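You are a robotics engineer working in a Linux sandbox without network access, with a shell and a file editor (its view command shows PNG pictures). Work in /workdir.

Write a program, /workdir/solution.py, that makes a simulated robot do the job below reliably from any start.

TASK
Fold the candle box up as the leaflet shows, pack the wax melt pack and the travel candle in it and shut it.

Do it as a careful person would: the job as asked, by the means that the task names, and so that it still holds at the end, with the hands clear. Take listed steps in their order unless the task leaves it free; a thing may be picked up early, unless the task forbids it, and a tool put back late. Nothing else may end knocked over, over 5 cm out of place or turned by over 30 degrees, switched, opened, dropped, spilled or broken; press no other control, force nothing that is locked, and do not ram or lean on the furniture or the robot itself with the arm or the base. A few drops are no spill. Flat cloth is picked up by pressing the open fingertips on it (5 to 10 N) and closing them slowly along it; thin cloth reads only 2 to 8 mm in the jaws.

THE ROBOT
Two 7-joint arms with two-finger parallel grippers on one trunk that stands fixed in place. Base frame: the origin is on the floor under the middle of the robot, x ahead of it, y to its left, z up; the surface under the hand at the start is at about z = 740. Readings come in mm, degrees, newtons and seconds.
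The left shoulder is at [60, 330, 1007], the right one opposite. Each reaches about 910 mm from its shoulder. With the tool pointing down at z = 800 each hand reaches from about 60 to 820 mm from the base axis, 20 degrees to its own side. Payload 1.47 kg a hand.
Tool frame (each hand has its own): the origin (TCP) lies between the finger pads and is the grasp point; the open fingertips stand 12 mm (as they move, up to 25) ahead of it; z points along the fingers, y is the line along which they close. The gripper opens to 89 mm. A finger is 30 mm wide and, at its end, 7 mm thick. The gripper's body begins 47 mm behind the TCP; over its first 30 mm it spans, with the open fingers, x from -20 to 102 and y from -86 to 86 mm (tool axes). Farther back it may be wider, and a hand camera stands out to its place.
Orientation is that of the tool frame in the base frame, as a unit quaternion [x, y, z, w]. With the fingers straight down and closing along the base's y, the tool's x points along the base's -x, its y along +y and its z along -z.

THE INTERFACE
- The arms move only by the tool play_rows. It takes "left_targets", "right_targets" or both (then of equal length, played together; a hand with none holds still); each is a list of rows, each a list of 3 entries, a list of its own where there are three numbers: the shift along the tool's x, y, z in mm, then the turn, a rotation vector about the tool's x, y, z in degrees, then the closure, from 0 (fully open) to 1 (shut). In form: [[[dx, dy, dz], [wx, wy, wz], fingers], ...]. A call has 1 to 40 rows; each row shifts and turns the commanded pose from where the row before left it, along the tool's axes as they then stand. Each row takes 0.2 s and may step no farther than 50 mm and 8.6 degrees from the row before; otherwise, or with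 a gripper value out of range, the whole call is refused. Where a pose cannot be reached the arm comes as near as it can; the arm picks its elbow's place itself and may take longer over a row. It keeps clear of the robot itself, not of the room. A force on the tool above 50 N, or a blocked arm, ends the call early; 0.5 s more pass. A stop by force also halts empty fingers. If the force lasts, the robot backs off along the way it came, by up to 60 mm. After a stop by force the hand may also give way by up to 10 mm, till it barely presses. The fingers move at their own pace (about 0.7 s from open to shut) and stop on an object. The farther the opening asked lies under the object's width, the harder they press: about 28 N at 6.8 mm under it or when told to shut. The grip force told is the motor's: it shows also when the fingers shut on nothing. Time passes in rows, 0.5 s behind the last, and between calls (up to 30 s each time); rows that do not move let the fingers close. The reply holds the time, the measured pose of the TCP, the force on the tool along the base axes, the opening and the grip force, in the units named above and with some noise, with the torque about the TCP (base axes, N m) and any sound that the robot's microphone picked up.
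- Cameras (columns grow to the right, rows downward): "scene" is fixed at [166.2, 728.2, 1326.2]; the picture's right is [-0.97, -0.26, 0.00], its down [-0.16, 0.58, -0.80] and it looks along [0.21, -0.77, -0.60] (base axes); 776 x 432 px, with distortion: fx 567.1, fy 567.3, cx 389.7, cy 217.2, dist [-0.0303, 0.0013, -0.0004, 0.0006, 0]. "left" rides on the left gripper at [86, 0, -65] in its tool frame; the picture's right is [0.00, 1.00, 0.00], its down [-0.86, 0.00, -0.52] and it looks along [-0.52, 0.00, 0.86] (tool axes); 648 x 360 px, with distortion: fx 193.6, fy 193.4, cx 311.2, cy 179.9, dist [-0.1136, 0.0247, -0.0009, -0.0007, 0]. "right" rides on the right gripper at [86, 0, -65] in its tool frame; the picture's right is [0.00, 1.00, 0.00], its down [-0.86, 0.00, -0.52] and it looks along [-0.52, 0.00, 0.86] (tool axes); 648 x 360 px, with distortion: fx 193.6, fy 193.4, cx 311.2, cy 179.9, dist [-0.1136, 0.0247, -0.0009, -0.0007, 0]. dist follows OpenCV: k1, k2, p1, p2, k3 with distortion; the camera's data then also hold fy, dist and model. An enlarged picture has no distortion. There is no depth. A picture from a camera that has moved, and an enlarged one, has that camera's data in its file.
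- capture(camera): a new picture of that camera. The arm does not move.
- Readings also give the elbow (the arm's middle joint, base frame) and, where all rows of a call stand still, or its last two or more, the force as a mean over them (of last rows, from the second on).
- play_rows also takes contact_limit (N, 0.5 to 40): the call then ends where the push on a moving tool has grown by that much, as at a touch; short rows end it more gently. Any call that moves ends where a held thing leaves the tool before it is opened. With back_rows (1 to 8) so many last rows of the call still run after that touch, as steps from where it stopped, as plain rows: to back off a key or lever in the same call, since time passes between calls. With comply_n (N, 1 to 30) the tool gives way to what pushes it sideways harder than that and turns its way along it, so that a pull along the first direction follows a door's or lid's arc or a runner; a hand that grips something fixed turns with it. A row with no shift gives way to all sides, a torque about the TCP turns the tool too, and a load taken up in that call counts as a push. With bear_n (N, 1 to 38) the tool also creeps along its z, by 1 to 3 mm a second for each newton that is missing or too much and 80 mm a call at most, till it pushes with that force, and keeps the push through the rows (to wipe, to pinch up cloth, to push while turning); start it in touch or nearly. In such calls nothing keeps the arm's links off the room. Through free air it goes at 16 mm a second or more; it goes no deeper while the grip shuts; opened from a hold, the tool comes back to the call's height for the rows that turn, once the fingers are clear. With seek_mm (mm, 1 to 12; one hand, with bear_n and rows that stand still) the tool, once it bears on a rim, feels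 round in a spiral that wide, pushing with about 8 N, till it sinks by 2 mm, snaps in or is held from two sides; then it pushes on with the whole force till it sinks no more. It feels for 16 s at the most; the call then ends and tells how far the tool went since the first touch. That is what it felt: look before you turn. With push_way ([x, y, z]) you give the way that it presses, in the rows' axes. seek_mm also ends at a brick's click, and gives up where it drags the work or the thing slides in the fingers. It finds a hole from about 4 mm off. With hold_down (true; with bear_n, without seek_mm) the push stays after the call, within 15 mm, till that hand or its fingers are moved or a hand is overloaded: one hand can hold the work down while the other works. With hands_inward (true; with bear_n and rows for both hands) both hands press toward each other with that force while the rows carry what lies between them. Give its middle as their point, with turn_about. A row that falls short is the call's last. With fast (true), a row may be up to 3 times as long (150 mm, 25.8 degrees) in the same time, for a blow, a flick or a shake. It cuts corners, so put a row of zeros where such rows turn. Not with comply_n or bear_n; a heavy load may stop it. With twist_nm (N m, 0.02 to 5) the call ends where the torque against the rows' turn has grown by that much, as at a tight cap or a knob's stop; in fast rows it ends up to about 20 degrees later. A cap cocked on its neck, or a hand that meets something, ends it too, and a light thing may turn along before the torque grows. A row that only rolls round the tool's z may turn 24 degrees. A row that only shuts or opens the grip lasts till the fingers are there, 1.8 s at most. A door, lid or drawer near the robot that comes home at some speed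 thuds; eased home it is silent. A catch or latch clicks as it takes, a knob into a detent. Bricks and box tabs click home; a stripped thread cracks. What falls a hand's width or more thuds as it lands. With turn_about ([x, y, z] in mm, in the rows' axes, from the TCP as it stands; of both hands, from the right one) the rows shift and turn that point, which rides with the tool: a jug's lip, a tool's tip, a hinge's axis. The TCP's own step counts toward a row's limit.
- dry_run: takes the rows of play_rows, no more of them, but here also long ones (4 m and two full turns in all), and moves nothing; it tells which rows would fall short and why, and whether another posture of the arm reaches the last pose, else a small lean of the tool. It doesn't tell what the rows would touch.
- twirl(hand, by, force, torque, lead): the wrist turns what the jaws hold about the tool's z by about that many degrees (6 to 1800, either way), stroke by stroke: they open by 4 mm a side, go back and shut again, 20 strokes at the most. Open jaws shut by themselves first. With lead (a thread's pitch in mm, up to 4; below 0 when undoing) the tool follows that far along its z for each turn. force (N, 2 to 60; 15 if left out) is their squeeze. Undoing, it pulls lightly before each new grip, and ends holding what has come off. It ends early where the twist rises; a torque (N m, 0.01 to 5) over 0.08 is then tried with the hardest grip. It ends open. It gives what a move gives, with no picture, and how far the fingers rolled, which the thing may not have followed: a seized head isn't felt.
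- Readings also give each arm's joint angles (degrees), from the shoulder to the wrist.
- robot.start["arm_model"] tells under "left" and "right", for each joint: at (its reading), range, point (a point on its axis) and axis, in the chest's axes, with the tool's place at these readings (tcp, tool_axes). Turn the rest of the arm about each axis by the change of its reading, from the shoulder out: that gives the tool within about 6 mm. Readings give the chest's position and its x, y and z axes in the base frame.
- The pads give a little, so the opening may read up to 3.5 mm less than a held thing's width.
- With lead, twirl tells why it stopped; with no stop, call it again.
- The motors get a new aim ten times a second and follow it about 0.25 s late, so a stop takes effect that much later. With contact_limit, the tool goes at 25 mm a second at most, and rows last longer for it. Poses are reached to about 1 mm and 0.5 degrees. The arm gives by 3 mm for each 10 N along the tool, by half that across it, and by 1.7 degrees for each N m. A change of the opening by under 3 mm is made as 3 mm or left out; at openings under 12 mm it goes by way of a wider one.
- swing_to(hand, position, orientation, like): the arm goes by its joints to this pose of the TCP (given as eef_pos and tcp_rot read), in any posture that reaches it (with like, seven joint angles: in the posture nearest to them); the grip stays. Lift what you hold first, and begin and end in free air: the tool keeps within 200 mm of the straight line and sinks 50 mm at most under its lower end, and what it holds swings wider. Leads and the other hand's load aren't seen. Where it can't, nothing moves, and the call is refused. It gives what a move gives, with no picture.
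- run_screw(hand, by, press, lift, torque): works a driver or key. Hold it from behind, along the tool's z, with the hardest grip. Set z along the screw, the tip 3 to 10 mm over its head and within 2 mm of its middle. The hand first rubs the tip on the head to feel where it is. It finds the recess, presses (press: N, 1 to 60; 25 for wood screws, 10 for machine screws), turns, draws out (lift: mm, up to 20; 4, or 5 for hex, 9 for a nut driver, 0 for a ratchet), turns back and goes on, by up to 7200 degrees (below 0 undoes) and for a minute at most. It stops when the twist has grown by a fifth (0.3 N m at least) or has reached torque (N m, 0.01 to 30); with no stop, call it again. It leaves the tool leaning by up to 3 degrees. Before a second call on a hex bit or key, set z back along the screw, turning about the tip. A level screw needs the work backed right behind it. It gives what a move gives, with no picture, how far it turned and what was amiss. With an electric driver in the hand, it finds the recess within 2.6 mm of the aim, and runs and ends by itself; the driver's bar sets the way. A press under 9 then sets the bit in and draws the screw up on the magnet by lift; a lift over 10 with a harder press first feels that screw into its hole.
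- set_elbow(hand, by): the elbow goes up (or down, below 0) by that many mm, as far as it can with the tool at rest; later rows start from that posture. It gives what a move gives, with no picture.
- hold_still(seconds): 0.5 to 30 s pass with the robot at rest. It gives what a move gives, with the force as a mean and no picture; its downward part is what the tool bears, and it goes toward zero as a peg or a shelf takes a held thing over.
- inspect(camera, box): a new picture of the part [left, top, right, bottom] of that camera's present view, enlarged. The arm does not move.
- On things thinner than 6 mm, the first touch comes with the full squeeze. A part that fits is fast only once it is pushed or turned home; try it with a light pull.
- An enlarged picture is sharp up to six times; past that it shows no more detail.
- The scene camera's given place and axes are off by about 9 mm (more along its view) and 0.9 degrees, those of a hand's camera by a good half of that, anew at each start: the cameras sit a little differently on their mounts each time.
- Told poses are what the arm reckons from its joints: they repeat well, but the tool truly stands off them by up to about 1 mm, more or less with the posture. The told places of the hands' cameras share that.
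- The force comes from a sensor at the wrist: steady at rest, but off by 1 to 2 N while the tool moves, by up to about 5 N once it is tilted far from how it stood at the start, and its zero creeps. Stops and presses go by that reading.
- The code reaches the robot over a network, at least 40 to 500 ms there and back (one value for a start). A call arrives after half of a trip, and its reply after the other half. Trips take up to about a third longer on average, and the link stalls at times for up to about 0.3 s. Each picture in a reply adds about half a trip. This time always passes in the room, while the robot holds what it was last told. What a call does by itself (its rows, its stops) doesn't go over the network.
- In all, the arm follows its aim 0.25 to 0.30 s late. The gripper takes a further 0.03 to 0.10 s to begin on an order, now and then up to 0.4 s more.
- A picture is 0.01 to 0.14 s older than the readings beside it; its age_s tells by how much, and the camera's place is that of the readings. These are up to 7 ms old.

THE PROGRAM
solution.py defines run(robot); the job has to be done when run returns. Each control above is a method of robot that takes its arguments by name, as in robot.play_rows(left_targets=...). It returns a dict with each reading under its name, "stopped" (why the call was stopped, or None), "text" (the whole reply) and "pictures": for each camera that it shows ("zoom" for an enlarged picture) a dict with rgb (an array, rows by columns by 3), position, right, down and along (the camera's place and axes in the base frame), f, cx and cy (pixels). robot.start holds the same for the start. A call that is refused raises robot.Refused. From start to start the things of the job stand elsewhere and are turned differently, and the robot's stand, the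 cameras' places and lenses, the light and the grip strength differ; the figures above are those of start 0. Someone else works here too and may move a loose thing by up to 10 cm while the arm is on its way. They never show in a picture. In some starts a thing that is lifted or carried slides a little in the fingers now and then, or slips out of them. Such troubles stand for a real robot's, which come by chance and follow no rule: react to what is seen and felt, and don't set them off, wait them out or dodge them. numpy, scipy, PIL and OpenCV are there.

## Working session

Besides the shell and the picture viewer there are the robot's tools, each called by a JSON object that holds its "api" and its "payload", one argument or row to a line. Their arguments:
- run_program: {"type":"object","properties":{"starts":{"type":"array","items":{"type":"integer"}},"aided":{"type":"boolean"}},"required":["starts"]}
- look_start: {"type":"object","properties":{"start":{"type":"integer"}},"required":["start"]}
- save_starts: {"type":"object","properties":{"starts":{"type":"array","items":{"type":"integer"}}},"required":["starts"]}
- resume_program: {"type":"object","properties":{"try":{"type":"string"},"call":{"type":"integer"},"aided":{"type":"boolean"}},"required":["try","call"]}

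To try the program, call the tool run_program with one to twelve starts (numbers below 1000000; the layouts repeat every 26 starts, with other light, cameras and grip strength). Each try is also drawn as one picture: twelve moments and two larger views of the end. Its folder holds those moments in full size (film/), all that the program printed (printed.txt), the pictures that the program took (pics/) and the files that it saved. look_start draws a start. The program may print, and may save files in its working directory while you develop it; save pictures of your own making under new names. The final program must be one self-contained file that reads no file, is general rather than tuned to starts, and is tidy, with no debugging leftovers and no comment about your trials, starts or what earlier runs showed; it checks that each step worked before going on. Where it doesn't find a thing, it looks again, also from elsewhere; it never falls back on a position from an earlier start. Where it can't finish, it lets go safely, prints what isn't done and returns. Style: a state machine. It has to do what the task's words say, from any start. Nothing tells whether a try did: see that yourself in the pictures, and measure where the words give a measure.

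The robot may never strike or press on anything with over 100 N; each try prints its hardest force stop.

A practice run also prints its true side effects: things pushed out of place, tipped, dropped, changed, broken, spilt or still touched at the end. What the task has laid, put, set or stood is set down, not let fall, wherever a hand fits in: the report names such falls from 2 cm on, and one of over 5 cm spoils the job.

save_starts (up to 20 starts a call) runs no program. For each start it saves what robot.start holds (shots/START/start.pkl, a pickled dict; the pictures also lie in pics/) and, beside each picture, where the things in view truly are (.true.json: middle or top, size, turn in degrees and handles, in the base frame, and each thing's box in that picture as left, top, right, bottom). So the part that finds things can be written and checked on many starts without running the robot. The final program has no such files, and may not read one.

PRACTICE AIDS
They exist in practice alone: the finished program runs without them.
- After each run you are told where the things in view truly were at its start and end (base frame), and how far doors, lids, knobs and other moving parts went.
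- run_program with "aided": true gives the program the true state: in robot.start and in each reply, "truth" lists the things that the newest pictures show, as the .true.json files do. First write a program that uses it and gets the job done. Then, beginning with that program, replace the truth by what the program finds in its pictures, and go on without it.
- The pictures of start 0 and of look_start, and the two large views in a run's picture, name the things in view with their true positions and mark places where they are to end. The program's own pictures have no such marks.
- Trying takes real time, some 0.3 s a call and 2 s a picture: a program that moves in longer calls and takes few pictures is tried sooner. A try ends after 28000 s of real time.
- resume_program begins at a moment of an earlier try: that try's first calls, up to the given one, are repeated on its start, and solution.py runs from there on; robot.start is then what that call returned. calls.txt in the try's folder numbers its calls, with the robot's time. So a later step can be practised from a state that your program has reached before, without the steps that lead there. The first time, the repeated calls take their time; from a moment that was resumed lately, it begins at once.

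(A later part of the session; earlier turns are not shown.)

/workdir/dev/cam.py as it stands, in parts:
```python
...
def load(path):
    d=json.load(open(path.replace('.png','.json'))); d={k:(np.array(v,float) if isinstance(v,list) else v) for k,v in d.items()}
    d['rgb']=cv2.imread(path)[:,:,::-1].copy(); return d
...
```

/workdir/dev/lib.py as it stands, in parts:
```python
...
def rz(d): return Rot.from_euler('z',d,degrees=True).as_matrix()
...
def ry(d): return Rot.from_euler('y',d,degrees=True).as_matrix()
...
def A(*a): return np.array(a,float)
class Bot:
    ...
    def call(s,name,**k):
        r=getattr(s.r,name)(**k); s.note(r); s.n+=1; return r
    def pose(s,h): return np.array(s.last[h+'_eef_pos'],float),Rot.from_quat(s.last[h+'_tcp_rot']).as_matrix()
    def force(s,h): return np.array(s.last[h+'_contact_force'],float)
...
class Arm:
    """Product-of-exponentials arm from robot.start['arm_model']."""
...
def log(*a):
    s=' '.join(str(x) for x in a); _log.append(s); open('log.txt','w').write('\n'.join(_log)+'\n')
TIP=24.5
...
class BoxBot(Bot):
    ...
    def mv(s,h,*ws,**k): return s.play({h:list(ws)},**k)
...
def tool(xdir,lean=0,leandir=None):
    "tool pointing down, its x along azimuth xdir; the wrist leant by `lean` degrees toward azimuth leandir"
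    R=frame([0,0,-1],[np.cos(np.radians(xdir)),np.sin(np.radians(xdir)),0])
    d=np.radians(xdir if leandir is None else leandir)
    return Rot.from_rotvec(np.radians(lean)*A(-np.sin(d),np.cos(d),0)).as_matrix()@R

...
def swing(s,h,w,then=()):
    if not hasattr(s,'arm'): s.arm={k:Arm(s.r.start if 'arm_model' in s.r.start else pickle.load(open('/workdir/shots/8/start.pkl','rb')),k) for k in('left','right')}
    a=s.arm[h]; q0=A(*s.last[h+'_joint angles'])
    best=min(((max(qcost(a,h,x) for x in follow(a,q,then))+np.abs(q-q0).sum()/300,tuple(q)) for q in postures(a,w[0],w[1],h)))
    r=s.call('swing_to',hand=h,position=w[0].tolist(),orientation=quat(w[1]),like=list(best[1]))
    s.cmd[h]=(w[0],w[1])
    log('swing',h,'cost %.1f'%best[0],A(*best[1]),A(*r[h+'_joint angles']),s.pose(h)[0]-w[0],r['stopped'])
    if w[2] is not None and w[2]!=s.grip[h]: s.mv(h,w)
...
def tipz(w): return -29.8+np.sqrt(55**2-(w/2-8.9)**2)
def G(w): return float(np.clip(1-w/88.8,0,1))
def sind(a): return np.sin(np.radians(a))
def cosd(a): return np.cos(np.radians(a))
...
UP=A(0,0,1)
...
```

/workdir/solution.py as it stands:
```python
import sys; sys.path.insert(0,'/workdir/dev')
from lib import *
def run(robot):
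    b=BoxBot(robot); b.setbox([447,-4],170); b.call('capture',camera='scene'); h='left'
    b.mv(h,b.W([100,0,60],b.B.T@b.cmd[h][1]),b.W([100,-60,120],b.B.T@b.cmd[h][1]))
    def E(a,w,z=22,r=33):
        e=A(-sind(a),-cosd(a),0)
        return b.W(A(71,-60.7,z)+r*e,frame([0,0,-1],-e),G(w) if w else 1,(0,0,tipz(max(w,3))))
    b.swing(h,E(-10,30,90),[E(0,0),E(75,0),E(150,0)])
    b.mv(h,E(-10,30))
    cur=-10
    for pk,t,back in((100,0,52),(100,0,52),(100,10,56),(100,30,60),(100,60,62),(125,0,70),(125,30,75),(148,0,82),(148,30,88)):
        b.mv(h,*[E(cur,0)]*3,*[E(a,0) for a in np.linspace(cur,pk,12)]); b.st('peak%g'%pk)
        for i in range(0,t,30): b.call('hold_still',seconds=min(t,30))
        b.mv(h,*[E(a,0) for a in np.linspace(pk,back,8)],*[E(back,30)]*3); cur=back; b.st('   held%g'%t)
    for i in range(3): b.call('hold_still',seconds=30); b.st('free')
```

```bash
cd /workdir; ls runs; ls runs/00[1-9]*/pics/*zoom*.png; ls shots/8 shots/8/pics; cat shots/8/pics/*scene.true.json | python3 -c "
import json,sys
d=json.load(sys.stdin)
for t in (d if isinstance(d,list) else d.values()): print(t)" | cut -c1-600
```

```text
003_start3
004_start11
005_start8
006_start8
007_start8
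008_start8
009_start8
010_start8
011_start8
012_start8
013_start8
014_start8
015_start8
016_start8
017_start8
018_start8
019_start8
020_start8
021_start8
022_start8
023_start8
024_start8
runs/003_start3/pics/001_zoom.png
runs/003_start3/pics/002_zoom.png
runs/003_start3/pics/003_zoom.png
runs/003_start3/pics/004_zoom.png
runs/003_start3/pics/005_zoom.png
runs/004_start11/pics/003_zoom.png
runs/004_start11/pics/004_zoom.png
runs/004_start11/pics/005_zoom.png
runs/004_start11/pics/008_zoom.png
runs/004_start11/pics/011_zoom.png
runs/005_start8/pics/008_zoom.png
runs/005_start8/pics/009_zoom.png
runs/005_start8/pics/013_zoom.png
runs/005_start8/pics/017_zoom.png
runs/005_start8/pics/018_zoom.png
runs/005_start8/pics/024_zoom.png
runs/005_start8/pics/025_zoom.png
runs/005_start8/pics/029_zoom.png
runs/005_start8/pics/033_zoom.png
runs/005_start8/pics/034_zoom.png
runs/006_start8/pics/027_zoom.png
runs/007_start8/pics/032_zoom.png
runs/008_start8/pics/023_zoom.png
runs/009_start8/pics/026_zoom.png
shots/8:
pics
start.pkl

shots/8/pics:
000_left.json
000_left.png
000_left.true.json
000_right.json
000_right.png
000_right.true.json
000_scene.json
000_scene.png
000_scene.true.json
0.0
[{'name': 'candle box', 'centre': [436.0, -4.0, 741.0], 'size': [138.0, 128.0, 3.0], 'yaw': 170.0, 'tilt': 0, 'foot_top_z': [740.0, 743.0], 'box': [314, 211, 394, 291]}, {'name': 'wax melt pack', 'centre': [610.0, -216.0, 752.0], 'size': [50.0, 92.0, 24.0], 'yaw': 137.0, 'tilt': 0, 'foot_top_z': [740.0, 764.0], 'box': [431, 130, 462, 162]}, {'name': 'candle box inside', 'top': [436.0, -6.0, 743.0], 'size': [111.0, 91.0], 'yaw': 170.0}, {'name': 'travel candle', 'centre': [617.0, 73.0, 754.0], 'size': [54.0, 54.0, 28.0], 'yaw': -82.0, 'tilt': 0, 'foot_top_z': [740.0, 768.0], 'box': [294, 146, 3
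```

View /workdir/runs/003_start3/pics/001_zoom.png

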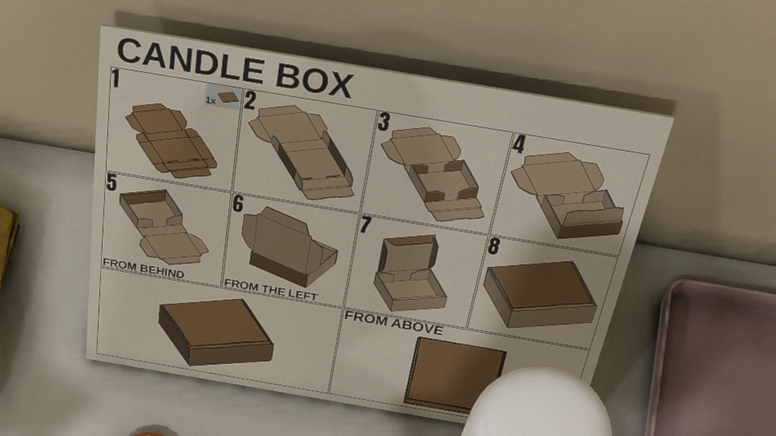

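View /workdir/runs/004_start11/pics/004_zoom.png

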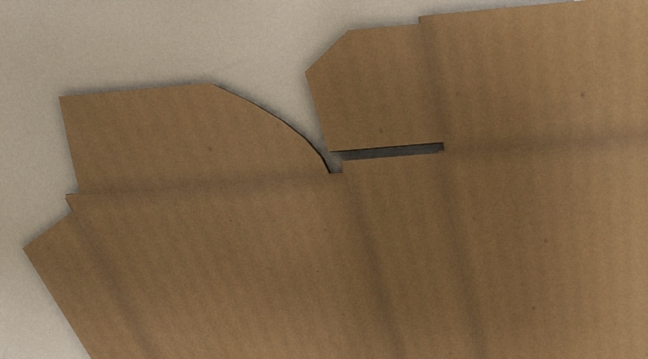

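View /workdir/runs/024_start8/film.png

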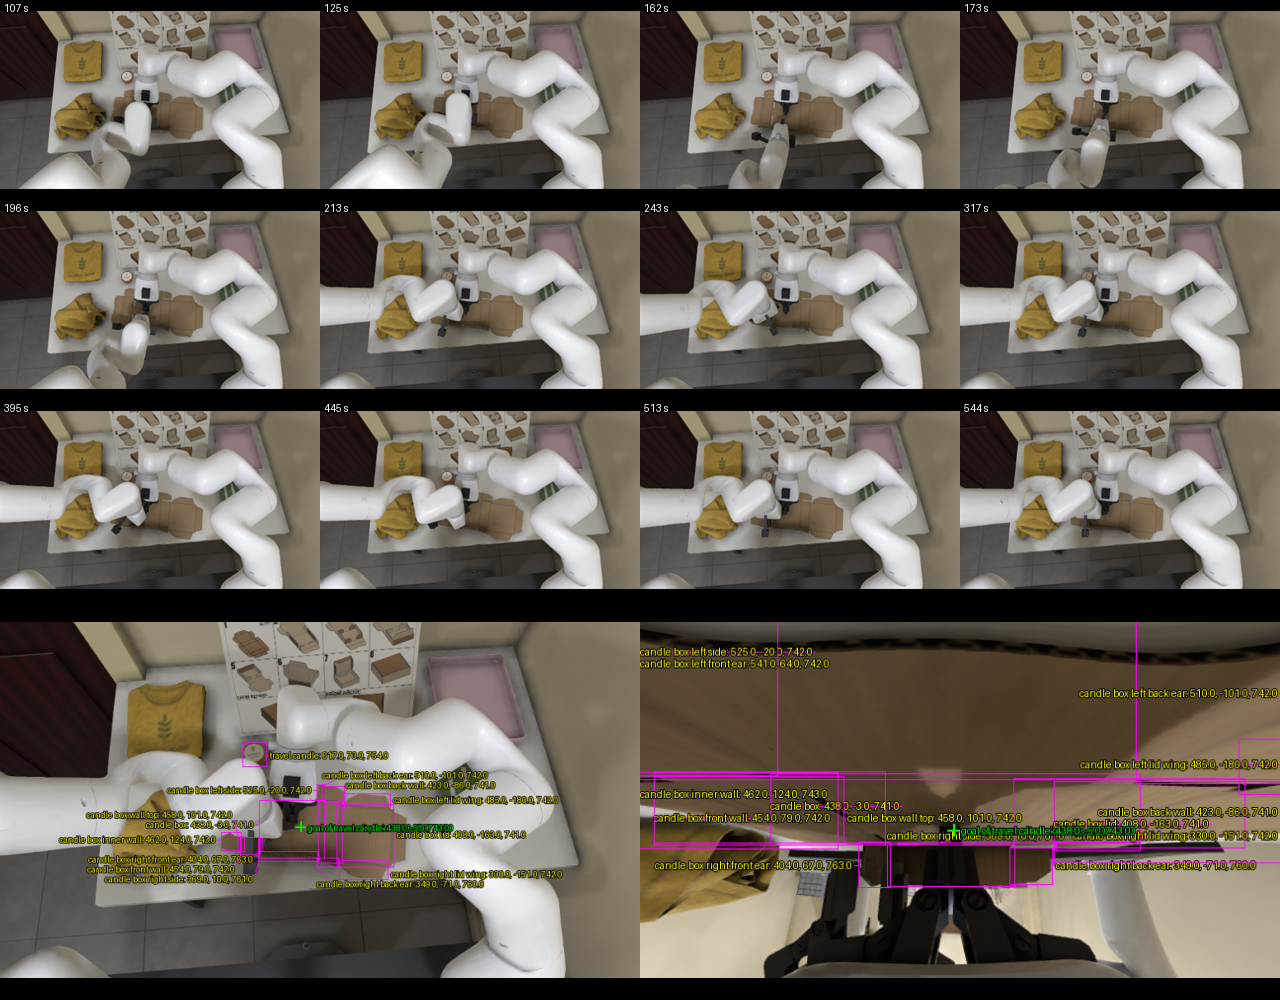

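```bash
cd /workdir; for r in 021 022 023; do echo "== $r"; cat runs/${r}_start8/solution.py; cut -c1-175 runs/${r}_start8/log.txt | head -30; done; python3 -c "
import pickle
s=pickle.load(open('shots/8/start.pkl','rb'))
print(s['arm_model']['left']['range'],s['arm_model']['right']['range'])
import json
for t in list(json.load(open('shots/8/pics/000_scene.true.json')).values())[1][4:8]: print(t)"
```

```text
== 021
import sys; sys.path.insert(0,'/workdir/dev')
from lib import *
def run(robot):
    b=BoxBot(robot); b.setbox([436,-4.3],169.6)
    RL=tool(-90); cam=(0,1,0); d=(-1,0,0); w=60; Y=25; h='right'
    P=lambda C,al,s=0: pad(b,C,d,al,w,cam,s)
    b.swing('left',b.W([89,-30,200],RL,1),[b.W([89,-30,0],RL,1)])
    b.swing(h,P([-116,Y,150],4),[P([-116,Y,0],4),P([-116,Y,30],45),P([-30,Y,150],30)])
    hold(b,'left',(91,-20),RL,15); truebox(b)
    def corner():
        p,R=b.pose(h); return b.B.T@(p+R@A(0,0,tipz(w))-b.o)+A(-cosd(4),0,-sind(4))*w/2
    for N,follow in((3,0),(4.5,0),(3,1)):
        b.mv(h,P([-114,Y,30],4),P([-114,Y,6],4)); b.mv(h,P([-114,Y,-2],4),contact_limit=2,step=1); b.st('table')
        z0=corner()[2]-.3; log('corner',corner())
        x=-107.
        for i in range(4):
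            b.mv(h,P([x,Y,z0],4),P([x,Y,z0],4),P([x,Y,z0],4),step=2); F=b.B.T@b.force(h); b.st('x%.1f'%x)
            if abs(-F[0]-N)<.4: break
            x+=np.clip((N+F[0])/1.5,-1,1.5)
        r=69-x
        def C(tau): return P([69-r*cosd(tau),Y,z0+r*sind(tau)],4-follow*tau*.7)
        last=0
        for nxt in(5,15,25,35,45,25,10):
            b.mv(h,*[C(v) for v in np.linspace(last,nxt,6)[1:]]); last=nxt; F=b.B.T@b.force(h)
            b.st('%g ax %.1f tan %.1f'%(nxt,-F[0]*cosd(nxt)+F[2]*sind(nxt),-F[0]*sind(nxt)-F[2]*cosd(nxt)))
            if np.linalg.norm(F)<.8: break
        b.mv(h,P([-125,Y,60],4)); b.call('hold_still',seconds=3); b.st('free')
        if b.truth['candle box right side']['now']>8: break
swing left cost 0.0 [ 43.6 -10.7   0.9 128.8   0.2  61.8 124. ] [ 39.6 -10.7   4.7 128.8   0.8  61.8 123.4] [ 0.2  0.  -0.1] None
swing right cost 14.1 [ 36.2  18.2  -5.9 102.1   5.   62.8 128.5] [ 36.4  18.5  -6.2 101.7   5.   63.3 128.2] [ 0.3 -0.4 -0.2] None
#7 t24 hold L [ 90.2 -19.3   2.5] [ 3.8 -2.3 13.6] R [-85.9  25.5 148.4] [0. 0. 0.]  box([-1.1  0.5  2. ] yaw+0 tilt0) 
#10 t29 table L [ 91.  -20.4   2.4] [ 4.3 -2.4 15.6] R [-83.5  26.    0.4] [-0.   0.2  0.4]  box([0. 0. 2.] yaw+0 tilt0) stopped in row 6 (right hand): the force on the tool c
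corner [-113.7   26.     1.8]
#11 t31 x-107.0 L [ 91.1 -20.2   2.4] [ 4.1 -2.6 15.6] R [-77.4  24.8  -0.1] [-2.5 -0.3  0.7]  box([0. 0. 1.] yaw+0 tilt0) 
#12 t32 x-106.7 L [ 91.1 -20.2   2.4] [ 4.2 -2.7 15.5] R [-77.4  24.8  -0.1] [-2.8 -0.5  0.6]  box([0. 0. 2.] yaw+0 tilt0) 
#13 t34 5 ax 3.1 tan 0.6 L [ 91.1 -20.2   2.4] [ 4.2 -2.4 15.4] R [-76.4  25.   14.8] [-3.1 -0.9 -0.3] RS=4 LS=1 BW=2 FW=1 box([1.  0.2 7. ] yaw-1 tilt5) 
#14 t36 15 ax 3.0 tan 1.2 L [ 91.1 -20.2   2.5] [ 4.4 -2.8 16.1] R [-71.2  25.6  44.9] [-3.2 -1.  -0.4] RS=13 LS=4 BW=4 FW=1 LID=1 box([ 2.   0.3 18. ] yaw-1 tilt14) 
#15 t38 25 ax -0.0 tan 0.1 L [ 90.8 -20.1   2.4] [ 4.1 -2.7 15.5] R [-59.5  25.   74.3] [ 0.   0.  -0.1] LS=1 FW=1 box([0. 0. 2.] yaw-1 tilt0) 
#17 t44 free L [ 90.8 -20.    2.4] [ 4.  -2.3 15.3] R [-94.5  25.3  58.6] [-0.2  0.1  0. ] LS=1 FW=1 box([-0.2  1.   2. ] yaw-1 tilt0) 
#19 t48 table L [ 90.7 -20.    2.4] [ 4.  -2.4 15.4] R [-83.5  25.4   0.1] [-0.1  0.1  0. ] LS=1 FW=1 box([-0.2  1.   2. ] yaw-1 tilt0) stopped in row 7 (right hand): the forc
corner [-113.6   25.4    1.5]
#20 t50 x-107.0 L [ 90.7 -19.9   2.4] [ 4.  -2.4 15.2] R [-78.   24.9   0.1] [-2.8 -0.1  0.7] LS=1 FW=1 box([-0.2  1.   2. ] yaw-1 tilt0) 
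#21 t52 x-105.9 L [ 90.7 -19.9   2.4] [ 4.1 -2.5 15.3] R [-77.9  24.9   0.1] [-2.7 -0.1  0.6] LS=1 FW=1 box([-0.2  1.   2. ] yaw-1 tilt0) 
#22 t53 x-104.7 L [ 90.7 -19.9   2.4] [ 3.9 -2.6 15.5] R [-77.7  25.   -0. ] [-4.5 -0.8  0.2] LS=1 FW=1 box([-0.2  1.   2. ] yaw-1 tilt0) 
#23 t55 5 ax 4.6 tan 0.7 L [ 90.8 -19.9   2.4] [ 4.1 -2.5 15.3] R [-76.9  25.2  14.8] [-4.6  0.4 -0.3] RS=5 LS=1 BW=1 FW=1 box([-0.2  1.   7. ] yaw-1 tilt5) 
#24 t57 15 ax 5.2 tan 1.2 L [ 90.8 -19.9   2.5] [ 4.1 -2.5 15.7] R [-71.4  25.3  44.5] [-5.3 -0.4  0.2] RS=14 LS=4 BW=4 FW=1 LID=1 box([ 2.   0.3 18. ] yaw-1 tilt14) 
#25 t59 25 ax 5.1 tan 1.5 L [ 90.8 -19.8   2.6] [ 4.2 -2.3 15.6] R [-61.1  24.9  73.5] [-5.2  0.3  0.8] RS=23 LS=4 FW=1 BW=6 LID=2 box([ 5.9  1.  30. ] yaw-1 tilt24) 
#26 t61 35 ax 4.7 tan 1.6 L [ 90.8 -19.8   2.6] [ 4.3 -2.6 16.2] R [-46.2  24.8 100.1] [-4.8 -0.1  1.4] RS=33 LS=5 FW=1 BW=9 LID=4 box([11.   0.9 40. ] yaw-1 tilt33) 
#27 t63 45 ax 5.1 tan 2.1 L [ 90.7 -19.8   2.7] [ 4.5 -2.6 15.5] R [-26.9  24.7 124. ] [-5.1 -0.6  2.1] RS=42 LS=7 FW=1 BW=12 LID=5 box([18.2  0.2 49. ] yaw+0 tilt43) 
#28 t65 25 ax 4.7 tan 0.4 L [ 90.4 -19.8   2.5] [ 3.8 -2.7 15.1] R [-61.   25.5  74.4] [-4.5  0.5  1.6] RS=24 LS=4 FW=2 BW=5 LID=3 box([ 4.9  0.9 29. ] yaw-1 tilt24) 
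#29 t67 10 ax 4.6 tan -0.1 L [ 90.3 -19.8   2.4] [ 3.5 -2.3 14.7] R [-74.9  25.9  30.7] [-4.6  0.5  0.9] RS=9 LS=2 BW=2 FW=2 LID=1 box([-0.2  1.  13. ] yaw-1 tilt9) 
#31 t73 free L [ 90.2 -19.8   2.5] [ 3.6 -2.3 14.5] R [-94.6  25.1  58.3] [-0.1 -0.  -0.1] RS=10 LS=1 FW=2 BW=2 LID=1 box([ 0.8  1.2 13. ] yaw-1 tilt10) 
== 022
import sys; sys.path.insert(0,'/workdir/dev')
from lib import *
def run(robot):
    b=BoxBot(robot); b.setbox([436,-5],169)
    cam=(0,-1,0); d=(1,0,0); w=24; h='left'; H=(69,0,1.3)
    P=lambda th: sidepath(b,H,d,th,w,cam,s=11)
    b.mv(h,b.W([91,-20,40],tool(-90),1),b.W([91,-60,150],tool(-90),1))
    RR=tool(180,35)
    b.mv('right',b.W([-60,60,200],b.B.T@b.cmd['right'][1],1))
    b.swing('right',b.W([-15,0,100],RR,1),[b.W([-15,0,0],RR,1)])
    b.call('capture',camera='scene'); b.st('flat'); truebox(b)
    o=(15,0,TIP-1.5)
    b.mv('right',b.W([-10,0,8],RR,1,o)); b.mv('right',b.W([-10,0,0],RR,1,o),contact_limit=2,step=2)
    b.mv('right',*[(*b.cmd['right'],1)]*6,bear_n=30,hold_down=True,push_way=((b.B@RR).T@A(0,0,-1)).tolist()); b.st('hold'); truebox(b)
    p=pad(b,(116,0,4.4),d,35,w,cam)
    b.swing(h,(p[0]+A(0,0,80),*p[1:]),[p,P(50),P(130)])
    b.mv(h,p); b.st('ready')
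    def M():
        return -torque(b,h,A(*H)+bx(b)*A(1,1,0))[1]
    cur=10
    for mx,back in ((30,12),(60,20),(90,35),(110,50),(130,60),(150,70),(165,80)):
        for th in (mx-15,mx):
            b.mv(h,*[P(a) for a in np.linspace(cur,th,max(2,int(abs(th-cur)/5)+1))]); cur=th
            b.st('th%g M=%.0f'%(th,-M()))
        if mx==90: b.call('hold_still',seconds=10); b.st('  10s M=%.0f'%-M()); b.snap('a',(40,0,30),90)
        b.mv(h,*[P(a) for a in np.linspace(cur,back,max(2,int(abs(back-cur)/5)+1))]); cur=back; b.st('  back%g M=%.0f'%(back,-M()))
    b.call('hold_still',seconds=10); b.st('free')
    b.call('hold_still',seconds=30); b.st('free')
swing right cost 3.7 [25.6 36.8  3.8 84.7 19.5 86.8 34.1] [24.5 37.   5.3 84.5 18.7 86.7 34.6] [-0.3 -0.3 -0.4] None
#4 t76 flat L [ 92.  -61.3 143.3] [-0.1 -0.  -0.2] R [-14.7   0.4  99.6] [-0.1  0.1  0.2] LS=1 FW=1 RS=13 box([0. 0. 2.] yaw+1 tilt0) 
#8 t83 hold L [ 91.3 -62.6 143.5] [ 0.   0.4 -0.1] R [ 2.6 -0.9 11.6] [ 7.9  8.9 30.9] LS=1 FW=1 RS=13 box([-0.8 -1.2  1. ] yaw+0 tilt0) 
swing left cost 6.7 [-16.1 -40.5  89.4 157.2  45.5  11.5 114.7] [-16.2 -40.7  89.2 156.9  45.6  12.2 114.5] [ 0.1 -0.1  0.4] None
#12 t90 ready L [107.3   0.4  12.3] [-0.4  0.3 -0.3] R [ 3.  -0.4 11.5] [ 6.4  8.  30.1] RS=13 LS=1 FW=1 RW=1 box([-1.  -0.2  1. ] yaw+0 tilt0) 
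#13 t91 th15 M=-14 L [94.4 -0.1 12.3] [-0.2  0.6 -0.1] R [ 3.1 -0.2 11.7] [ 6.1  7.8 30.1] RS=13 LS=1 FW=1 RW=1 box([-1.  -0.2  1. ] yaw+0 tilt0) 
#14 t93 th30 M=38 L [89.2 -0.3 18.7] [ 2.3  0.  -0.9] R [ 3.  -0.3 11.7] [ 6.   7.6 30. ] RS=27 LS=1 FW=1 RW=1 box([-1.  -0.2  1. ] yaw+0 tilt0) 
#15 t94   back12 M=-34 L [95.7 -0.4 11.8] [-0.4  0.3 -0.1] R [ 2.9 -0.5 11.7] [ 5.7  7.3 29.8] RS=18 LS=1 FW=1 RW=1 box([-0.8 -1.2  1. ] yaw+0 tilt0) 
#16 t97 th45 M=79 L [84.3  0.4 25.8] [ 4.6 -0.  -0.6] R [ 2.4 -0.7 11.7] [ 5.1  6.6 29.3] RS=39 LS=1 FW=1 RW=1 box([-0.8 -1.2  1. ] yaw+0 tilt0) 
#17 t99 th60 M=121 L [76.5  0.  31.5] [ 3.3  0.7 -1.7] R [ 2.1 -1.  11.7] [ 4.5  5.9 28.2] RS=54 LS=1 FW=1 RW=1 box([-1.8 -1.3  1. ] yaw+0 tilt0) 
#18 t102   back20 M=-65 L [91.2 -0.5 12.1] [-0.4  0.4  0.1] R [ 1.9 -1.2 11.7] [ 4.5  6.  28.7] RS=25 LS=1 FW=1 RW=1 box([-1.8 -1.3  1. ] yaw+0 tilt0) 
#19 t105 th75 M=122 L [68.3 -0.1 32.5] [ 2.4  1.2 -3.1] R [ 1.9 -1.6 11.6] [ 4.2  5.4 28.4] RS=68 LS=1 FW=1 RW=1 box([-1.8 -1.3  1. ] yaw+0 tilt0) 
#20 t107 th90 M=101 L [60.7  0.1 31.3] [ 2.8  0.6 -2.1] R [ 1.8 -1.8 11.6] [ 4.1  5.3 28.3] RS=81 LS=1 FW=1 RW=1 box([-1.8 -1.3  1. ] yaw+0 tilt0) 
#21 t118   10s M=129 L [60.1 -0.3 31.5] [ 2.6  0.3 -2.2] R [ 1.4 -1.9 11.7] [ 3.8  4.7 29.7] RS=81 LS=1 FW=1 RW=1 box([-2.8 -1.5  1. ] yaw+0 tilt0) 
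== 023
import sys; sys.path.insert(0,'/workdir/dev')
from lib import *
def run(robot):
    b=BoxBot(robot); b.setbox([440,-3],170); b.call('capture',camera='scene')
    cam=(0,-1,0); d=(1,0,0); w=24; h='left'; H=(69,0,1.3)
    P=lambda th: sidepath(b,H,d,th,w,cam,s=11)
    M=lambda: torque(b,h,A(*H)+bx(b)*A(1,1,0))[1]
    cur=85
    for mx,back in ((0,35),(110,45),(130,55),(150,65),(165,70),(178,75)):
        for th in (mx-15,mx) if mx else ():
            b.mv(h,*[P(a) for a in np.linspace(cur,th,max(2,int(abs(th-cur)/5)+1))]); cur=th
            b.st('th%g M=%.0f'%(th,M()))
        b.mv(h,*[P(a) for a in np.linspace(cur,back,max(2,int(abs(back-cur)/5)+1))]); cur=back; b.st('  back%g M=%.0f'%(back,M()))
        if mx==130: b.call('hold_still',seconds=20); b.st('free')
    b.call('hold_still',seconds=10); b.st('free')
    b.call('hold_still',seconds=30); b.st('free')
#2 t122   back35 M=-35 L [85.   0.1 21.7] [-0.3  0.1 -0.1] R [ 3.8 -0.4 11.6] [ 3.7  4.6 29.7] RS=47 LS=1 FW=1 RW=1 box([0. 0. 1.] yaw+0 tilt0) 
#3 t125 th95 M=104 L [55.2  0.2 31.1] [ 3.5  0.8 -1.5] R [ 3.8 -0.5 11.6] [ 3.4  4.2 29.3] RS=96 LS=1 FW=1 RW=1 box([ 0.2 -1.   1. ] yaw+0 tilt0) 
#4 t127 th110 M=158 L [48.6  0.4 29.4] [ 4.2  0.9 -0.7] R [ 3.8 -0.5 11.6] [ 3.   4.2 29.3] RS=108 LS=1 FW=1 RW=1 box([ 0.2 -1.   1. ] yaw+0 tilt0) 
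#5 t131   back45 M=-45 L [79.8  0.2 27.1] [-0.3  0.1 -0.2] R [ 3.6 -0.7 11.6] [ 3.   4.2 29.4] RS=57 LS=1 FW=1 RW=1 box([ 0.2 -1.   1. ] yaw+0 tilt0) 
#6 t135 th115 M=140 L [45.9  0.3 29. ] [ 4.   0.4 -0.3] R [ 3.2 -0.6 11.3] [ 2.8  3.9 29.1] RS=113 LS=1 FW=1 RW=1 box([ 0.2 -1.   1. ] yaw+0 tilt0) 
#7 t137 th130 M=267 L [39.6  0.1 26.1] [4.7 0.2 1.3] R [ 3.2 -0.6 11.4] [ 2.1  3.3 28.6] RS=126 LS=1 FW=1 RW=1 box([ 0.2 -1.   1. ] yaw+0 tilt0) 
#8 t141   back55 M=-60 L [74.6 -0.1 32. ] [-0.6 -0.3 -0.3] R [ 3.2 -0.7 11.3] [ 2.3  3.6 28.5] RS=68 LS=1 FW=1 RW=1 box([ 0.2 -1.   1. ] yaw+0 tilt0) 
#9 t162 free L [74.8  0.7 31.9] [-0.3  0.1 -0.1] R [ 2.9 -1.  11.3] [ 2.1  3.  28.6] RS=68 LS=1 FW=1 RW=1 box([-0.8 -1.2  1. ] yaw+0 tilt0) 
#10 t166 th135 M=625 L [36.8  0.4 24.2] [ 6.1 -1.1  2.8] R [ 2.8 -1.1 11.5] [ 1.3  3.3 29.4] RS=132 LS=1 RW=1 box([-0.8 -1.2  1. ] yaw+0 tilt0) 
#11 t168 th150 M=1721 L [34.3  0.3 22.1] [15.4 -3.4 13.2] R [ 2.5 -1.1 11.7] [-0.3  3.  29.1] RS=138 LS=1 RBE=-6 RFE=-6 RW=1 box([-0.8 -1.2  1. ] yaw+0 tilt0) 
#12 t173   back65 M=-28 L [70.1  0.5 33.8] [-0.1  0.1 -0.1] R [ 2.4 -1.2 11.4] [ 3.   4.8 31. ] RS=78 LS=1 RBE=-1 RFE=-1 RW=1 box([-0.8 -1.2  1. ] yaw+0 tilt0) 
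#13 t178 th150 M=1733 L [33.9  0.6 22. ] [14.9 -3.5 13.7] R [ 2.3 -1.4 11.9] [-0.8  2.3 28.5] RS=138 LS=1 RBE=-7 RFE=-7 RW=1 box([-0.8 -1.2  1. ] yaw+0 tilt0) 
#14 t179 th165 M=3266 L [31.4  0.6 20.4] [25.2 -6.6 27.8] R [ 1.9 -1.2 11.8] [-2.5  2.  29.8] RS=143 LS=1 RBE=-18 RFE=-18 RW=1 box([-1.8 -1.3  1. ] yaw+0 tilt0) 
#15 t184   back70 M=-30 L [66.4  0.2 33.3] [-0.2 -0.   0.1] R [ 1.8 -1.4 11.6] [ 1.9  4.5 31. ] RS=83 LS=1 RBE=-8 RFE=-8 RW=1 box([-1.8 -1.3  1. ] yaw+0 tilt0) 
#16 t189 th163 M=3059 L [31.3  1.2 20.2] [22.6 -6.1 25.4] R [ 1.2 -1.1 11.8] [-3.5  1.7 29.3] RS=143 LS=1 RBE=-18 RFE=-18 RW=1 box([-1.8 -1.3  1. ] yaw+0 tilt0) 
#17 t191 th178 M=373 L [28.1  2.1 20.9] [4.  0.4 6.3] R [-1.  -0.8 12.4] [-0.1  1.6  4.1] RS=142 LS=1 RBE=-21 RFE=-21 RW=1 box([-6.1 -0.1  1. ] yaw+0 tilt0) stopped in row 4 (
#18 t196   back75 M=14 L [66.6 -0.8 30.8] [ 0.   0.5 -0.3] R [-1.2 -1.1 12.5] [-1.2  1.   3.5] RS=85 LS=1 RFE=-11 RBE=-11 RW=1 box([-7.2  0.8  1. ] yaw+0 tilt0) 
#19 t207 free L [66.5 -0.7 30.8] [-0.4  0.2  0. ] R [-1.2 -1.2 12.5] [-0.9  1.   3.6] RS=85 LS=1 RBE=-11 RFE=-11 RW=1 box([-7.1 -0.2  1. ] yaw+0 tilt0) 
#20 t238 free L [66.5 -0.7 30.8] [-0.2  0.2 -0.1] R [-1.  -1.3 12.5] [-0.7  1.   3.5] RS=85 LS=1 RBE=-11 RFE=-11 RW=1 box([-7.1 -0.2  1. ] yaw+0 tilt0) 
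[[-175.0, 175.0], [-116.0, 118.0], [-175.0, 175.0], [-3.0, 181.0], [-175.0, 175.0], [-95.0, 178.0], [-175.0, 175.0]] [[-175.0, 175.0], [-116.0, 118.0], [-175.0, 175.0], [-3.0, 181.0], [-175.0, 175.0], [-95.0, 178.0], [-175.0, 175.0]]
{'name': 'candle box lid', 'centre': [407.0, -164.0, 741.0], 'moves': 'turns', 'axis': [-0.98, 0.18, 0.0], 'pivot': [417.0, -106.0, 741.0], 'now': -0.0, 'shut_open': [90.0, 0.0], 'box': [409, 222, 478, 297]}
{'name': 'candle box lid flap', 'centre': [393.0, -237.0, 741.0], 'handles': [[392.0, -244.0, 741.0]], 'moves': 'turns', 'axis': [-0.98, 0.18, 0.0], 'pivot': [396.0, -222.0, 741.0], 'now': 0.0, 'shut_open': [90.0, 0.0], 'box': [475, 231, 494, 294]}
{'name': 'candle box left lid wing', 'centre': [484.0, -181.0, 741.0], 'handles': [[491.0, -190.0, 741.0]], 'moves': 'turns', 'axis': [-0.18, -0.98, 0.0], 'pivot': [470.0, -176.0, 741.0], 'now': 0.0, 'shut_open': [90.0, 0.0], 'box': [418, 209, 474, 228]}
{'name': 'candle box right lid wing', 'centre': [329.0, -152.0, 741.0], 'handles': [[319.0, -159.0, 741.0]], 'moves': 'turns', 'axis': [0.18, 0.98, 0.0], 'pivot': [343.0, -152.0, 741.0], 'now': 0.0, 'shut_open': [90.0, 0.0], 'box': [412, 291, 471, 313]}
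```

```bash
cd /workdir; cat > dev/core.py <<'E'
from lib import *
import lib
X_,Y_=A(1,0,0),A(0,1,0)
def az(a): return A(cosd(a),sind(a),0)
class Job(BoxBot):
    def __init__(s,robot,m=1):
        BoxBot.__init__(s,robot); s.m=m; s.F,s.K=('left','right') if m>0 else ('right','left')
        st=robot.start if 'arm_model' in robot.start else pickle.load(open('/workdir/shots/8/start.pkl','rb'))
        s.arm={k:Arm(st,k) for k in('left','right')}; s.all={}
    def note(s,r):
        BoxBot.note(s,r)
    def setbox(s,o,yaw): s.o=A(o[0],o[1],740.); s.yaw=yaw; s.B=rz(yaw)@np.diag([s.m,1,1.])
    def W(s,tip,R,g=None,off=(0,0,TIP)):
        Rb=np.array(R,float)
        return (s.o+s.B@(np.array(tip,float)-Rb@np.array(off,float)),s.B@Rb@np.diag([1,s.m,1.]),g)
    def at(s,P,R,w,d=None,back=0.):
        "fingertips' middle (or the pad's tip of the finger toward d) at P"
        y=0 if d is None else np.sign(R[:,1]@d)*w/2
        return s.W(P,R,G(w),(0,y,tipz(w)-back))
    def Rb(s,h): return s.B.T@s.cmd[h][1]@np.diag([1,s.m,1.])
    def Fb(s,h): return s.B.T@s.force(h)
    def locate(s):
        s.call('capture',camera='scene'); t={x['name']:x for x in s.last['truth']}
        c=t['candle box']; yaw=c['yaw']; o=A(*c['centre'][:2])
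        L={'left side':(-69,0),'right side':(69,0),'front wall':(0,-64),'back wall':(0,64)}
        for k,p in (('lid',(0,103)),('lid flap',(0,221))):
            if all(abs(t.get('candle box '+j,{'now':9})['now'])<4 for j in('back wall','lid')): L[k]=p
        P=[(0,0)];Q=[o]
        for k,p in L.items():
            if 'candle box '+k in t: P.append(p);Q.append(t['candle box '+k]['pivot'][:2])
        P=np.array(P,float);Q=np.array(Q,float)
        if len(P)>=4:
            H=(P-P.mean(0)).T@(Q-Q.mean(0)); yaw=np.degrees(np.arctan2(H[0,1]-H[1,0],H[0,0]+H[1,1]))
            o=Q.mean(0)-rz(yaw)[:2,:2]@P.mean(0)
        s.setbox(o,yaw%360); log('locate',s.o[:2],'%.1f'%s.yaw,len(P))
    def up(s,h,dz):
        p,R=s.cmd[h]; s.mv(h,(p+A(0,0,dz),R,s.grip[h]))
    def rise(s,h,z):
        p,R=s.cmd[h]; s.mv(h,(A(p[0],p[1],max(p[2],740+z)),R,s.grip[h]))
    def hold(s,h,P,R,f,w=0,z=2.6):
        s.mv(h,s.at([*P,z+55],R,w),s.at([*P,z+15],R,w)); s.mv(h,s.at([*P,z+4],R,w),step=8)
        s.mv(h,*[(*s.cmd[h],s.grip[h])]*10,bear_n=f,hold_down=True,push_way=(s.cmd[h][1].T@A(0,0,-1)).tolist()); s.st('hold')
    def lift_edge(s,h,H,d,L,top,cam,N=4.8,w=60,al=4):
        "friction-lift the edge that lies L along d from H"
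        R=tool(cam,al,np.degrees(np.arctan2(d[1],d[0]))); P=lambda r,z: s.at(H*A(1,1,0)+r*d+z*UP,R,w,d)
        s.mv(h,P(L+7,40),P(L+7,7)); s.mv(h,P(L+7,-3),contact_limit=2,step=1)
        p,Rw=s.pose(h); z0=(p-P(L+7,0)[0])[2]-.3
        r=L-1.5
        for i in range(6):
            s.mv(h,*[P(r,z0)]*4,step=2); f=s.Fb(h)@d
            if abs(f-N)<.5: break
            r-=np.clip((N-f)/1.4,-1.5,2.5)
        s.st('edge z0=%.1f r=%.1f f=%.1f'%(z0,L-r,f))
        C=lambda t: P(r*cosd(t),z0+r*sind(t))
        s.mv(h,*[C(t) for t in np.arange(1.5,top+.1,1.5)]); s.st('lifted')
        return C,P
    def precrease_near(s):
        F,K=s.F,s.K; RF=tool(-90); s.locate()
        s.swing(F,s.at([91,-30,200],RF,0),[s.at([91,-30,0],RF,0)])
        RK=tool(90,4,180); s.swing(K,s.at([-116,25,150],RK,60,-X_),[s.at([-116,25,0],RK,60,-X_)])
        s.hold(F,(91,-20),RF,15); s.locate()
        C,P=s.lift_edge(K,A(69,25,0),-X_,177.5,45,90)
        s.call('hold_still',seconds=3)
        s.mv(K,*[C(t) for t in np.arange(42,8,-3)],P(195,35),P(195,90)); s.rise(F,90); s.st('precreased')
    def ramp(s,h,H,d,L,peak,cam,back,al=30,w=22,grip=11,wait=10):
        R=tool(cam,al,np.degrees(np.arctan2(d[1],d[0]))); eu=sind(al)*d+cosd(al)*UP
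        def P(th):
            e=cosd(th)*d+sind(th)*UP; E=H+L*e+1.3*(sind(th)*d-cosd(th)*UP)
            if th<90-al: return s.at(E-eu*min(grip,(E[2]-1-6.5*sind(al))/cosd(al)),R,w,d)
            return s.at(E-grip*e,R,w,d)
        start=H*A(1,1,0)+(L+7)*d; z=1+6.5*sind(al)
        s.mv(h,s.at(start+55*UP,R,w,d),s.at(start+15*UP,R,w,d)); s.mv(h,s.at(start+z*UP,R,w,d),step=6)
        s.mv(h,*[P(t) for t in np.linspace(12,peak,28)],step=4); s.st('peak')
        s.call('hold_still',seconds=wait); s.st('held')
        s.mv(h,*[P(t) for t in np.linspace(peak,back,10)]); p=s.cmd[h][0]
        s.mv(h,(p+s.B@eu*25,s.cmd[h][1],s.grip[h])); s.rise(h,100); s.st('folded')
    def fold_side(s,sg):
        h,o=(s.F,s.K) if sg>0 else (s.K,s.F); out=90-90*sg
        s.mv(h,s.at([sg*125,-sg*10,100],tool(-90*sg,30,out),22))
        R=tool(90*sg,15,out+180); s.mv(o,s.at([-sg*32,sg*5,100],R,0))
        s.hold(o,(-sg*32,sg*5),R,30); s.locate()
        s.ramp(h,A(sg*69,-sg*5,1.3),sg*X_,39.5,133,-90*sg,62)
        s.rise(o,100); s.st('side done')
    def precrease_far(s,goal):
        F,K=s.F,s.K; s.locate()
        s.mv(K,s.at([-120,60,130],tool(90,15,180),0))
        def P(u,w,tau=0):
            T=ry(-tau); H=A(-69,0,1.3)
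            return s.at(H+T@(A(69,-10,1.3)+u*A(sind(14),0,cosd(14))-H),T@tool(-90,14,0),w)
        s.mv(F,P(80,30),P(45,30)); s.mv(F,P(17,30),step=10); s.mv(F,P(17,0),P(17,0)); s.st('pinched %.1f'%s.last[F+'_grip_width'])
        s.setbox(goal[:2],goal[2]); s.mv(F,P(17,0),step=8,ang=2); s.st('slid')
        s.hold(K,(-92,25),tool(90,30,180),15)
        s.mv(F,*[P(17,0,t) for t in np.arange(2,41,2)]); s.st('lifted'); s.call('hold_still',seconds=3)
        s.mv(F,*[P(17,0,t) for t in np.arange(38,9,-4)]); s.rise(K,100); s.mv(F,P(17,0,5),P(17,0,0),P(17,0,0)); s.mv(F,P(17,30),P(17,30)); s.mv(F,P(90,30)); s.st('precreased')
E
cat > solution.py <<'E'
import sys; sys.path.insert(0,'/workdir/dev')
from core import *
def run(robot):
    b=Job(robot)
    b.precrease_near(); b.fold_side(1); b.precrease_far((430,10,180)); b.fold_side(-1); b.locate(); b.st('end')
E
cat > dev/last.sh <<'E'
d=$(ls -dt /workdir/runs/* | head -1); echo $d; sed -E 's/ +/ /g; s/\[ /[/g; s/([0-9])\. /\1 /g; s/([0-9])\.\]/\1]/g' $d/log.txt | cut -c1-${1:-200}; tail -5 $d/printed.txt
E
```

```text
(no output)
```

{"api": "run_program", "payload": {
  "starts": [8],
  "aided": true
}}

```text
start 8: the program ran to its end; ended at 162 s after 62 calls; force stops 0; side effects: none; picture: runs/025_start8/film.png
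truly, at the start (base frame, mm): candle box middle [436.0, -4.0, 741.0], turned 170.0 degrees; wax melt pack middle [610.0, -216.0, 752.0], turned 137.0 degrees; candle box inside top [436.0, -6.0, 743.0], turned 170.0 degrees; travel candle middle [617.0, 73.0, 754.0], turned -82.0 degrees; candle box lid middle [407.0, -164.0, 741.0], turned to -0.0 degrees (shut 90.0, open 0.0); candle box lid flap middle [393.0, -237.0, 741.0], turned to 0.0 degrees (shut 90.0, open 0.0); candle box left lid wing middle [484.0, -181.0, 741.0], turned to 0.0 degrees (shut 90.0, open 0.0); candle box right lid wing middle [329.0, -152.0, 741.0], turned to 0.0 degrees (shut 90.0, open 0.0); candle box back wall middle [421.0, -87.0, 741.0], turned to -0.0 degrees (shut 90.0, open 0.0); candle box left back ear middle [508.0, -102.0, 741.0], turned to 0.0 degrees (shut 90.0, open 0.0); yellow t-shirt middle [440.0, 286.0, 768.0], its own corners (two of the hem, then the upper outer ends) [[377.0, 304.0, 742.0], [406.0, 217.0, 742.0], [436.0, 190.0, 741.0], [396.0, 368.0, 741.0]], the middle of its top edge [540.0, 265.0, 742.0], 20% lying open; candle box right back ear middle [334.0, -70.0, 741.0], turned to 0.0 degrees (shut 90.0, open 0.0); candle box inner wall middle [459.0, 123.0, 741.0], turned to 0.0 degrees (shut 90.0, open 0.0); candle box wall top middle [455.0, 101.0, 741.0], turned to 0.0 degrees (shut 90.0, open 0.0); candle box right front ear middle [364.0, 95.0, 741.0], turned to -0.0 degrees (shut 90.0, open 0.0); candle box front wall middle [451.0, 78.0, 741.0], turned to -0.0 degrees (shut 90.0, open 0.0)
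truly, at the end (base frame, mm): candle box middle [430.0, 8.0, 742.0], turned -180.0 degrees; wax melt pack middle [610.0, -216.0, 752.0], turned 137.0 degrees; candle box inside top [430.0, 6.0, 743.0], turned -180.0 degrees; travel candle middle [617.0, 73.0, 754.0], turned -82.0 degrees; candle box left side middle [502.0, 8.0, 761.0], turned to 80.3 degrees (shut 90.0, open 0.0); candle box right side middle [356.0, 7.0, 761.0], turned to 75.9 degrees (shut 90.0, open 0.0); candle box left back ear middle [502.0, -75.0, 760.0], turned to -1.3 degrees (shut 90.0, open 0.0); candle box right front ear middle [356.0, 92.0, 760.0], turned to -0.3 degrees (shut 90.0, open 0.0); candle box left front ear middle [502.0, 93.0, 761.0], turned to -1.3 degrees (shut 90.0, open 0.0); candle box right back ear middle [356.0, -76.0, 760.0], turned to 0.3 degrees (shut 90.0, open 0.0); candle box front wall middle [430.0, 91.0, 742.0], turned to 0.4 degrees (shut 90.0, open 0.0); candle box back wall middle [430.0, -76.0, 741.0], turned to -0.0 degrees (shut 90.0, open 0.0); candle box wall top middle [430.0, 114.0, 742.0], turned to -0.0 degrees (shut 90.0, open 0.0); candle box inner wall middle [429.0, 137.0, 742.0], turned to -0.0 degrees (shut 90.0, open 0.0); candle box left lid wing middle [509.0, -157.0, 742.0], turned to 1.4 degrees (shut 90.0, open 0.0); candle box lid middle [430.0, -155.0, 742.0], turned to 0.2 degrees (shut 90.0, open 0.0)
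truly, parts that move: candle box lid turns from 90 (shut) to 0 (open) degrees: -0 at the start, -0.1 to 7.7 on the way, 0.2 at the end; candle box lid flap turns from 90 (shut) to 0 (open) degrees: 0 at the start, 0 to 0 on the way, 0 at the end; candle box left lid wing turns from 90 (shut) to 0 (open) degrees: 0 at the start, 0 to 5.6 on the way, 1.4 at the end; candle box right lid wing turns from 90 (shut) to 0 (open) degrees: 0 at the start, 0 to 1.3 on the way, 1.3 at the end; candle box back wall turns from 90 (shut) to 0 (open) degrees: -0 at the start, -0.1 to 3.2 on the way, -0 at the end; candle box left back ear turns from 90 (shut) to 0 (open) degrees: 0 at the start, -2.1 to 1.4 on the way, -1.3 at the end; candle box right back ear turns from 90 (shut) to 0 (open) degrees: 0 at the start, 0 to 0.3 on the way, 0.3 at the end; candle box inner wall turns from 90 (shut) to 0 (open) degrees: 0 at the start, 0 to 0 on the way, -0 at the end
```

```bash
sh /workdir/dev/last.sh
```

```text
/workdir/runs/025_start8
locate [436 -4.3] 169.5 5
swing left cost 1.1 [55.3 -11.1 -10.1 129.1 -2.2 61.8 126 ] [49.2 -11 -4.3 129.1 -1 61.9 124.7] [-0.4 0.4 -0.3] None
swing right cost 2.1 [36.2 18.2 -5.9 102.2 5 62.8 128.6] [37.9 18.4 -7.9 102 5.8 63 128 ] [-0.1 0.1 -0.1] None
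#8 t24 hold L [90.2 -19.8 2.4] [3.7 -3.9 14.7] R [-85.4 25.1 148.6] [-0 0.1 0 ] box([-1.1 0.5 2 ] yaw+0 tilt0) 
locate [436.6 -4.8] 169.6 6
#13 t34 edge z0=1.5 r=3.0 f=4.4 L [90.7 -20 2.4] [3.3 -3.5 14.5] R [-77.7 25.8 0.1] [-4.4 0.2 0 ] box([0.6 0.3 2 ] yaw-1 tilt0) 
#14 t40 lifted L [90.1 -19.7 2.4] [2.4 -3 15.4] R [-23.7 25.1 122.9] [-0 0.2 -0.2] RS=4 FW=1 BW=1 LS=1 RW=1 box([-0.6 1.1 6 ] yaw-1 tilt4) 
#17 t50 precreased L [92.2 -20.9 58.2] [0.3 0.3 -0.5] R [-95.5 25.4 88.2] [-0.1 -0.1 -0.1] RS=9 LS=1 FW=1 box([-0.4 0.1 2 ] yaw+0 tilt0) 
#22 t60 hold L [126.5 -10.4 94.1] [-0.2 0.3 0 ] R [-33.7 3.1 3.6] [7.3 7.7 30.1] LS=1 FW=1 RS=9 box([-2 -2.2 1 ] yaw+0 tilt0) 
locate [438.8 -3.3] 169.6 6
#26 t71 peak L [43.7 -4.6 23.4] [3.6 -0.1 3.8] R [-34.6 3.1 3.8] [3.4 4.4 28.8] RS=132 LS=1 box([-2.9 -1.8 1 ] yaw+0 tilt0) 
#27 t82 held L [43.2 -4.5 23.3] [2.4 -0.2 3 ] R [-35.4 3.2 3.6] [2.5 3.7 28.4] RS=133 LS=1 box([-2.9 -1.8 1 ] yaw+0 tilt0) 
#30 t87 folded L [87.9 -4.5 72.5] [-0.1 0.3 -0.1] R [-35.5 3.1 3.6] [2.3 3.5 28.2] LS=1 RS=79 box([-2.9 -1.8 1 ] yaw+0 tilt0) 
#31 t88 side done L [87.2 -5 72.3] [-0.1 0.3 -0.2] R [-30 7.2 58.7] [0.2 0 -0.2] RS=79 LS=1 box([-2.9 -1.8 2 ] yaw+0 tilt0) 
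locate [442.2 -2.3] 169.7 6
#36 t96 pinched 2.8 L [74.3 -9.6 11.3] [-0.3 0.2 -0.1] R [-117.9 61.7 112.8] [-0 0.1 -0.1] RS=76 LS=1 RW=1 box([2.2 0.1 2 ] yaw+0 tilt0) 
#37 t99 slid L [74.7 -9.7 11.4] [-0.3 0.6 1.1] R [-117.2 94 112.7] [-0.1 0.1 -0.1] RS=76 LS=1 RW=1 box([3 0 1] yaw+0 tilt0) 
#40 t105 hold L [73.5 -9.6 11.5] [-2 -0 1.5] R [-90 26.2 4.7] [4 2.9 15.6] RS=76 LBE=1 box([2 0 2] yaw+0 tilt0) 
#41 t110 lifted L [36.2 -10.1 97.8] [9.6 -5.2 4.4] R [-92.5 26.6 6.4] [0.5 2.5 14.1] RS=81 LS=29 LBE=1 BW=3 LW=6 LID=8 box([-14 -0 48] yaw+0 tilt37) 
#47 t123 precreased L [92.1 -10.1 81.1] [-0.2 0.2 -0.3] R [-89.1 26.6 70.3] [-0.1 0.1 -0.2] RS=76 LS=10 LBE=1 FW=1 LW=2 box([2 0 2] yaw+0 tilt0) 
#52 t132 hold L [31.5 -4 2.6] [7.8 -8.2 29.3] R [-123.4 10.1 92.2] [0.1 0.1 -0.1] RS=76 FW=1 LS=10 LBE=1 RW=1 box([1 2 1] yaw+0 tilt0) 
locate [429 8.3] 179.9 6
#56 t143 peak L [30.1 -4.7 2.5] [6.6 -7.1 28.3] R [-45.8 6.6 24 ] [-5.9 1.9 4 ] LS=134 RS=76 LBE=-0 LFE=-1 LW=1 box([0 0.3 1 ] yaw+0 tilt0) 
#57 t154 held L [29.9 -4.5 2.5] [6.4 -7 29.5] R [-45.7 6.7 23.8] [-5.8 1.9 3.9] LS=135 RS=76 LBE=-2 LFE=-2 LW=1 box([-1 0.3 1 ] yaw+0 tilt0) 
#60 t160 folded L [29.8 -4.3 2.5] [6.2 -6.7 28.9] R [-85 5.8 69.9] [-0.3 -0.3 -0.6] RS=76 LS=80 LBE=-1 LFE=-1 RW=1 box([-1 1.3 1 ] yaw+0 tilt0) 
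#61 t161 side done L [30.7 -6.2 62.8] [-0.4 0.2 0.4] R [-85.4 5.5 70.2] [-0 0.1 0.1] LS=80 RS=76 LBE=-1 LFE=-1 LW=1 box([-1 0.3 2 ] yaw+0 tilt0) 
locate [430 7.5] 180.1 6
#62 t161 end L [31.6 -7.2 62.8] [-0.4 0.2 0.4] R [-84.5 5.1 70.2] [0 0.1 0.1] LS=80 RS=76 LBE=-1 LFE=-1 LW=1 box([-0 -0.5 2 ] yaw-0 tilt0) 
```

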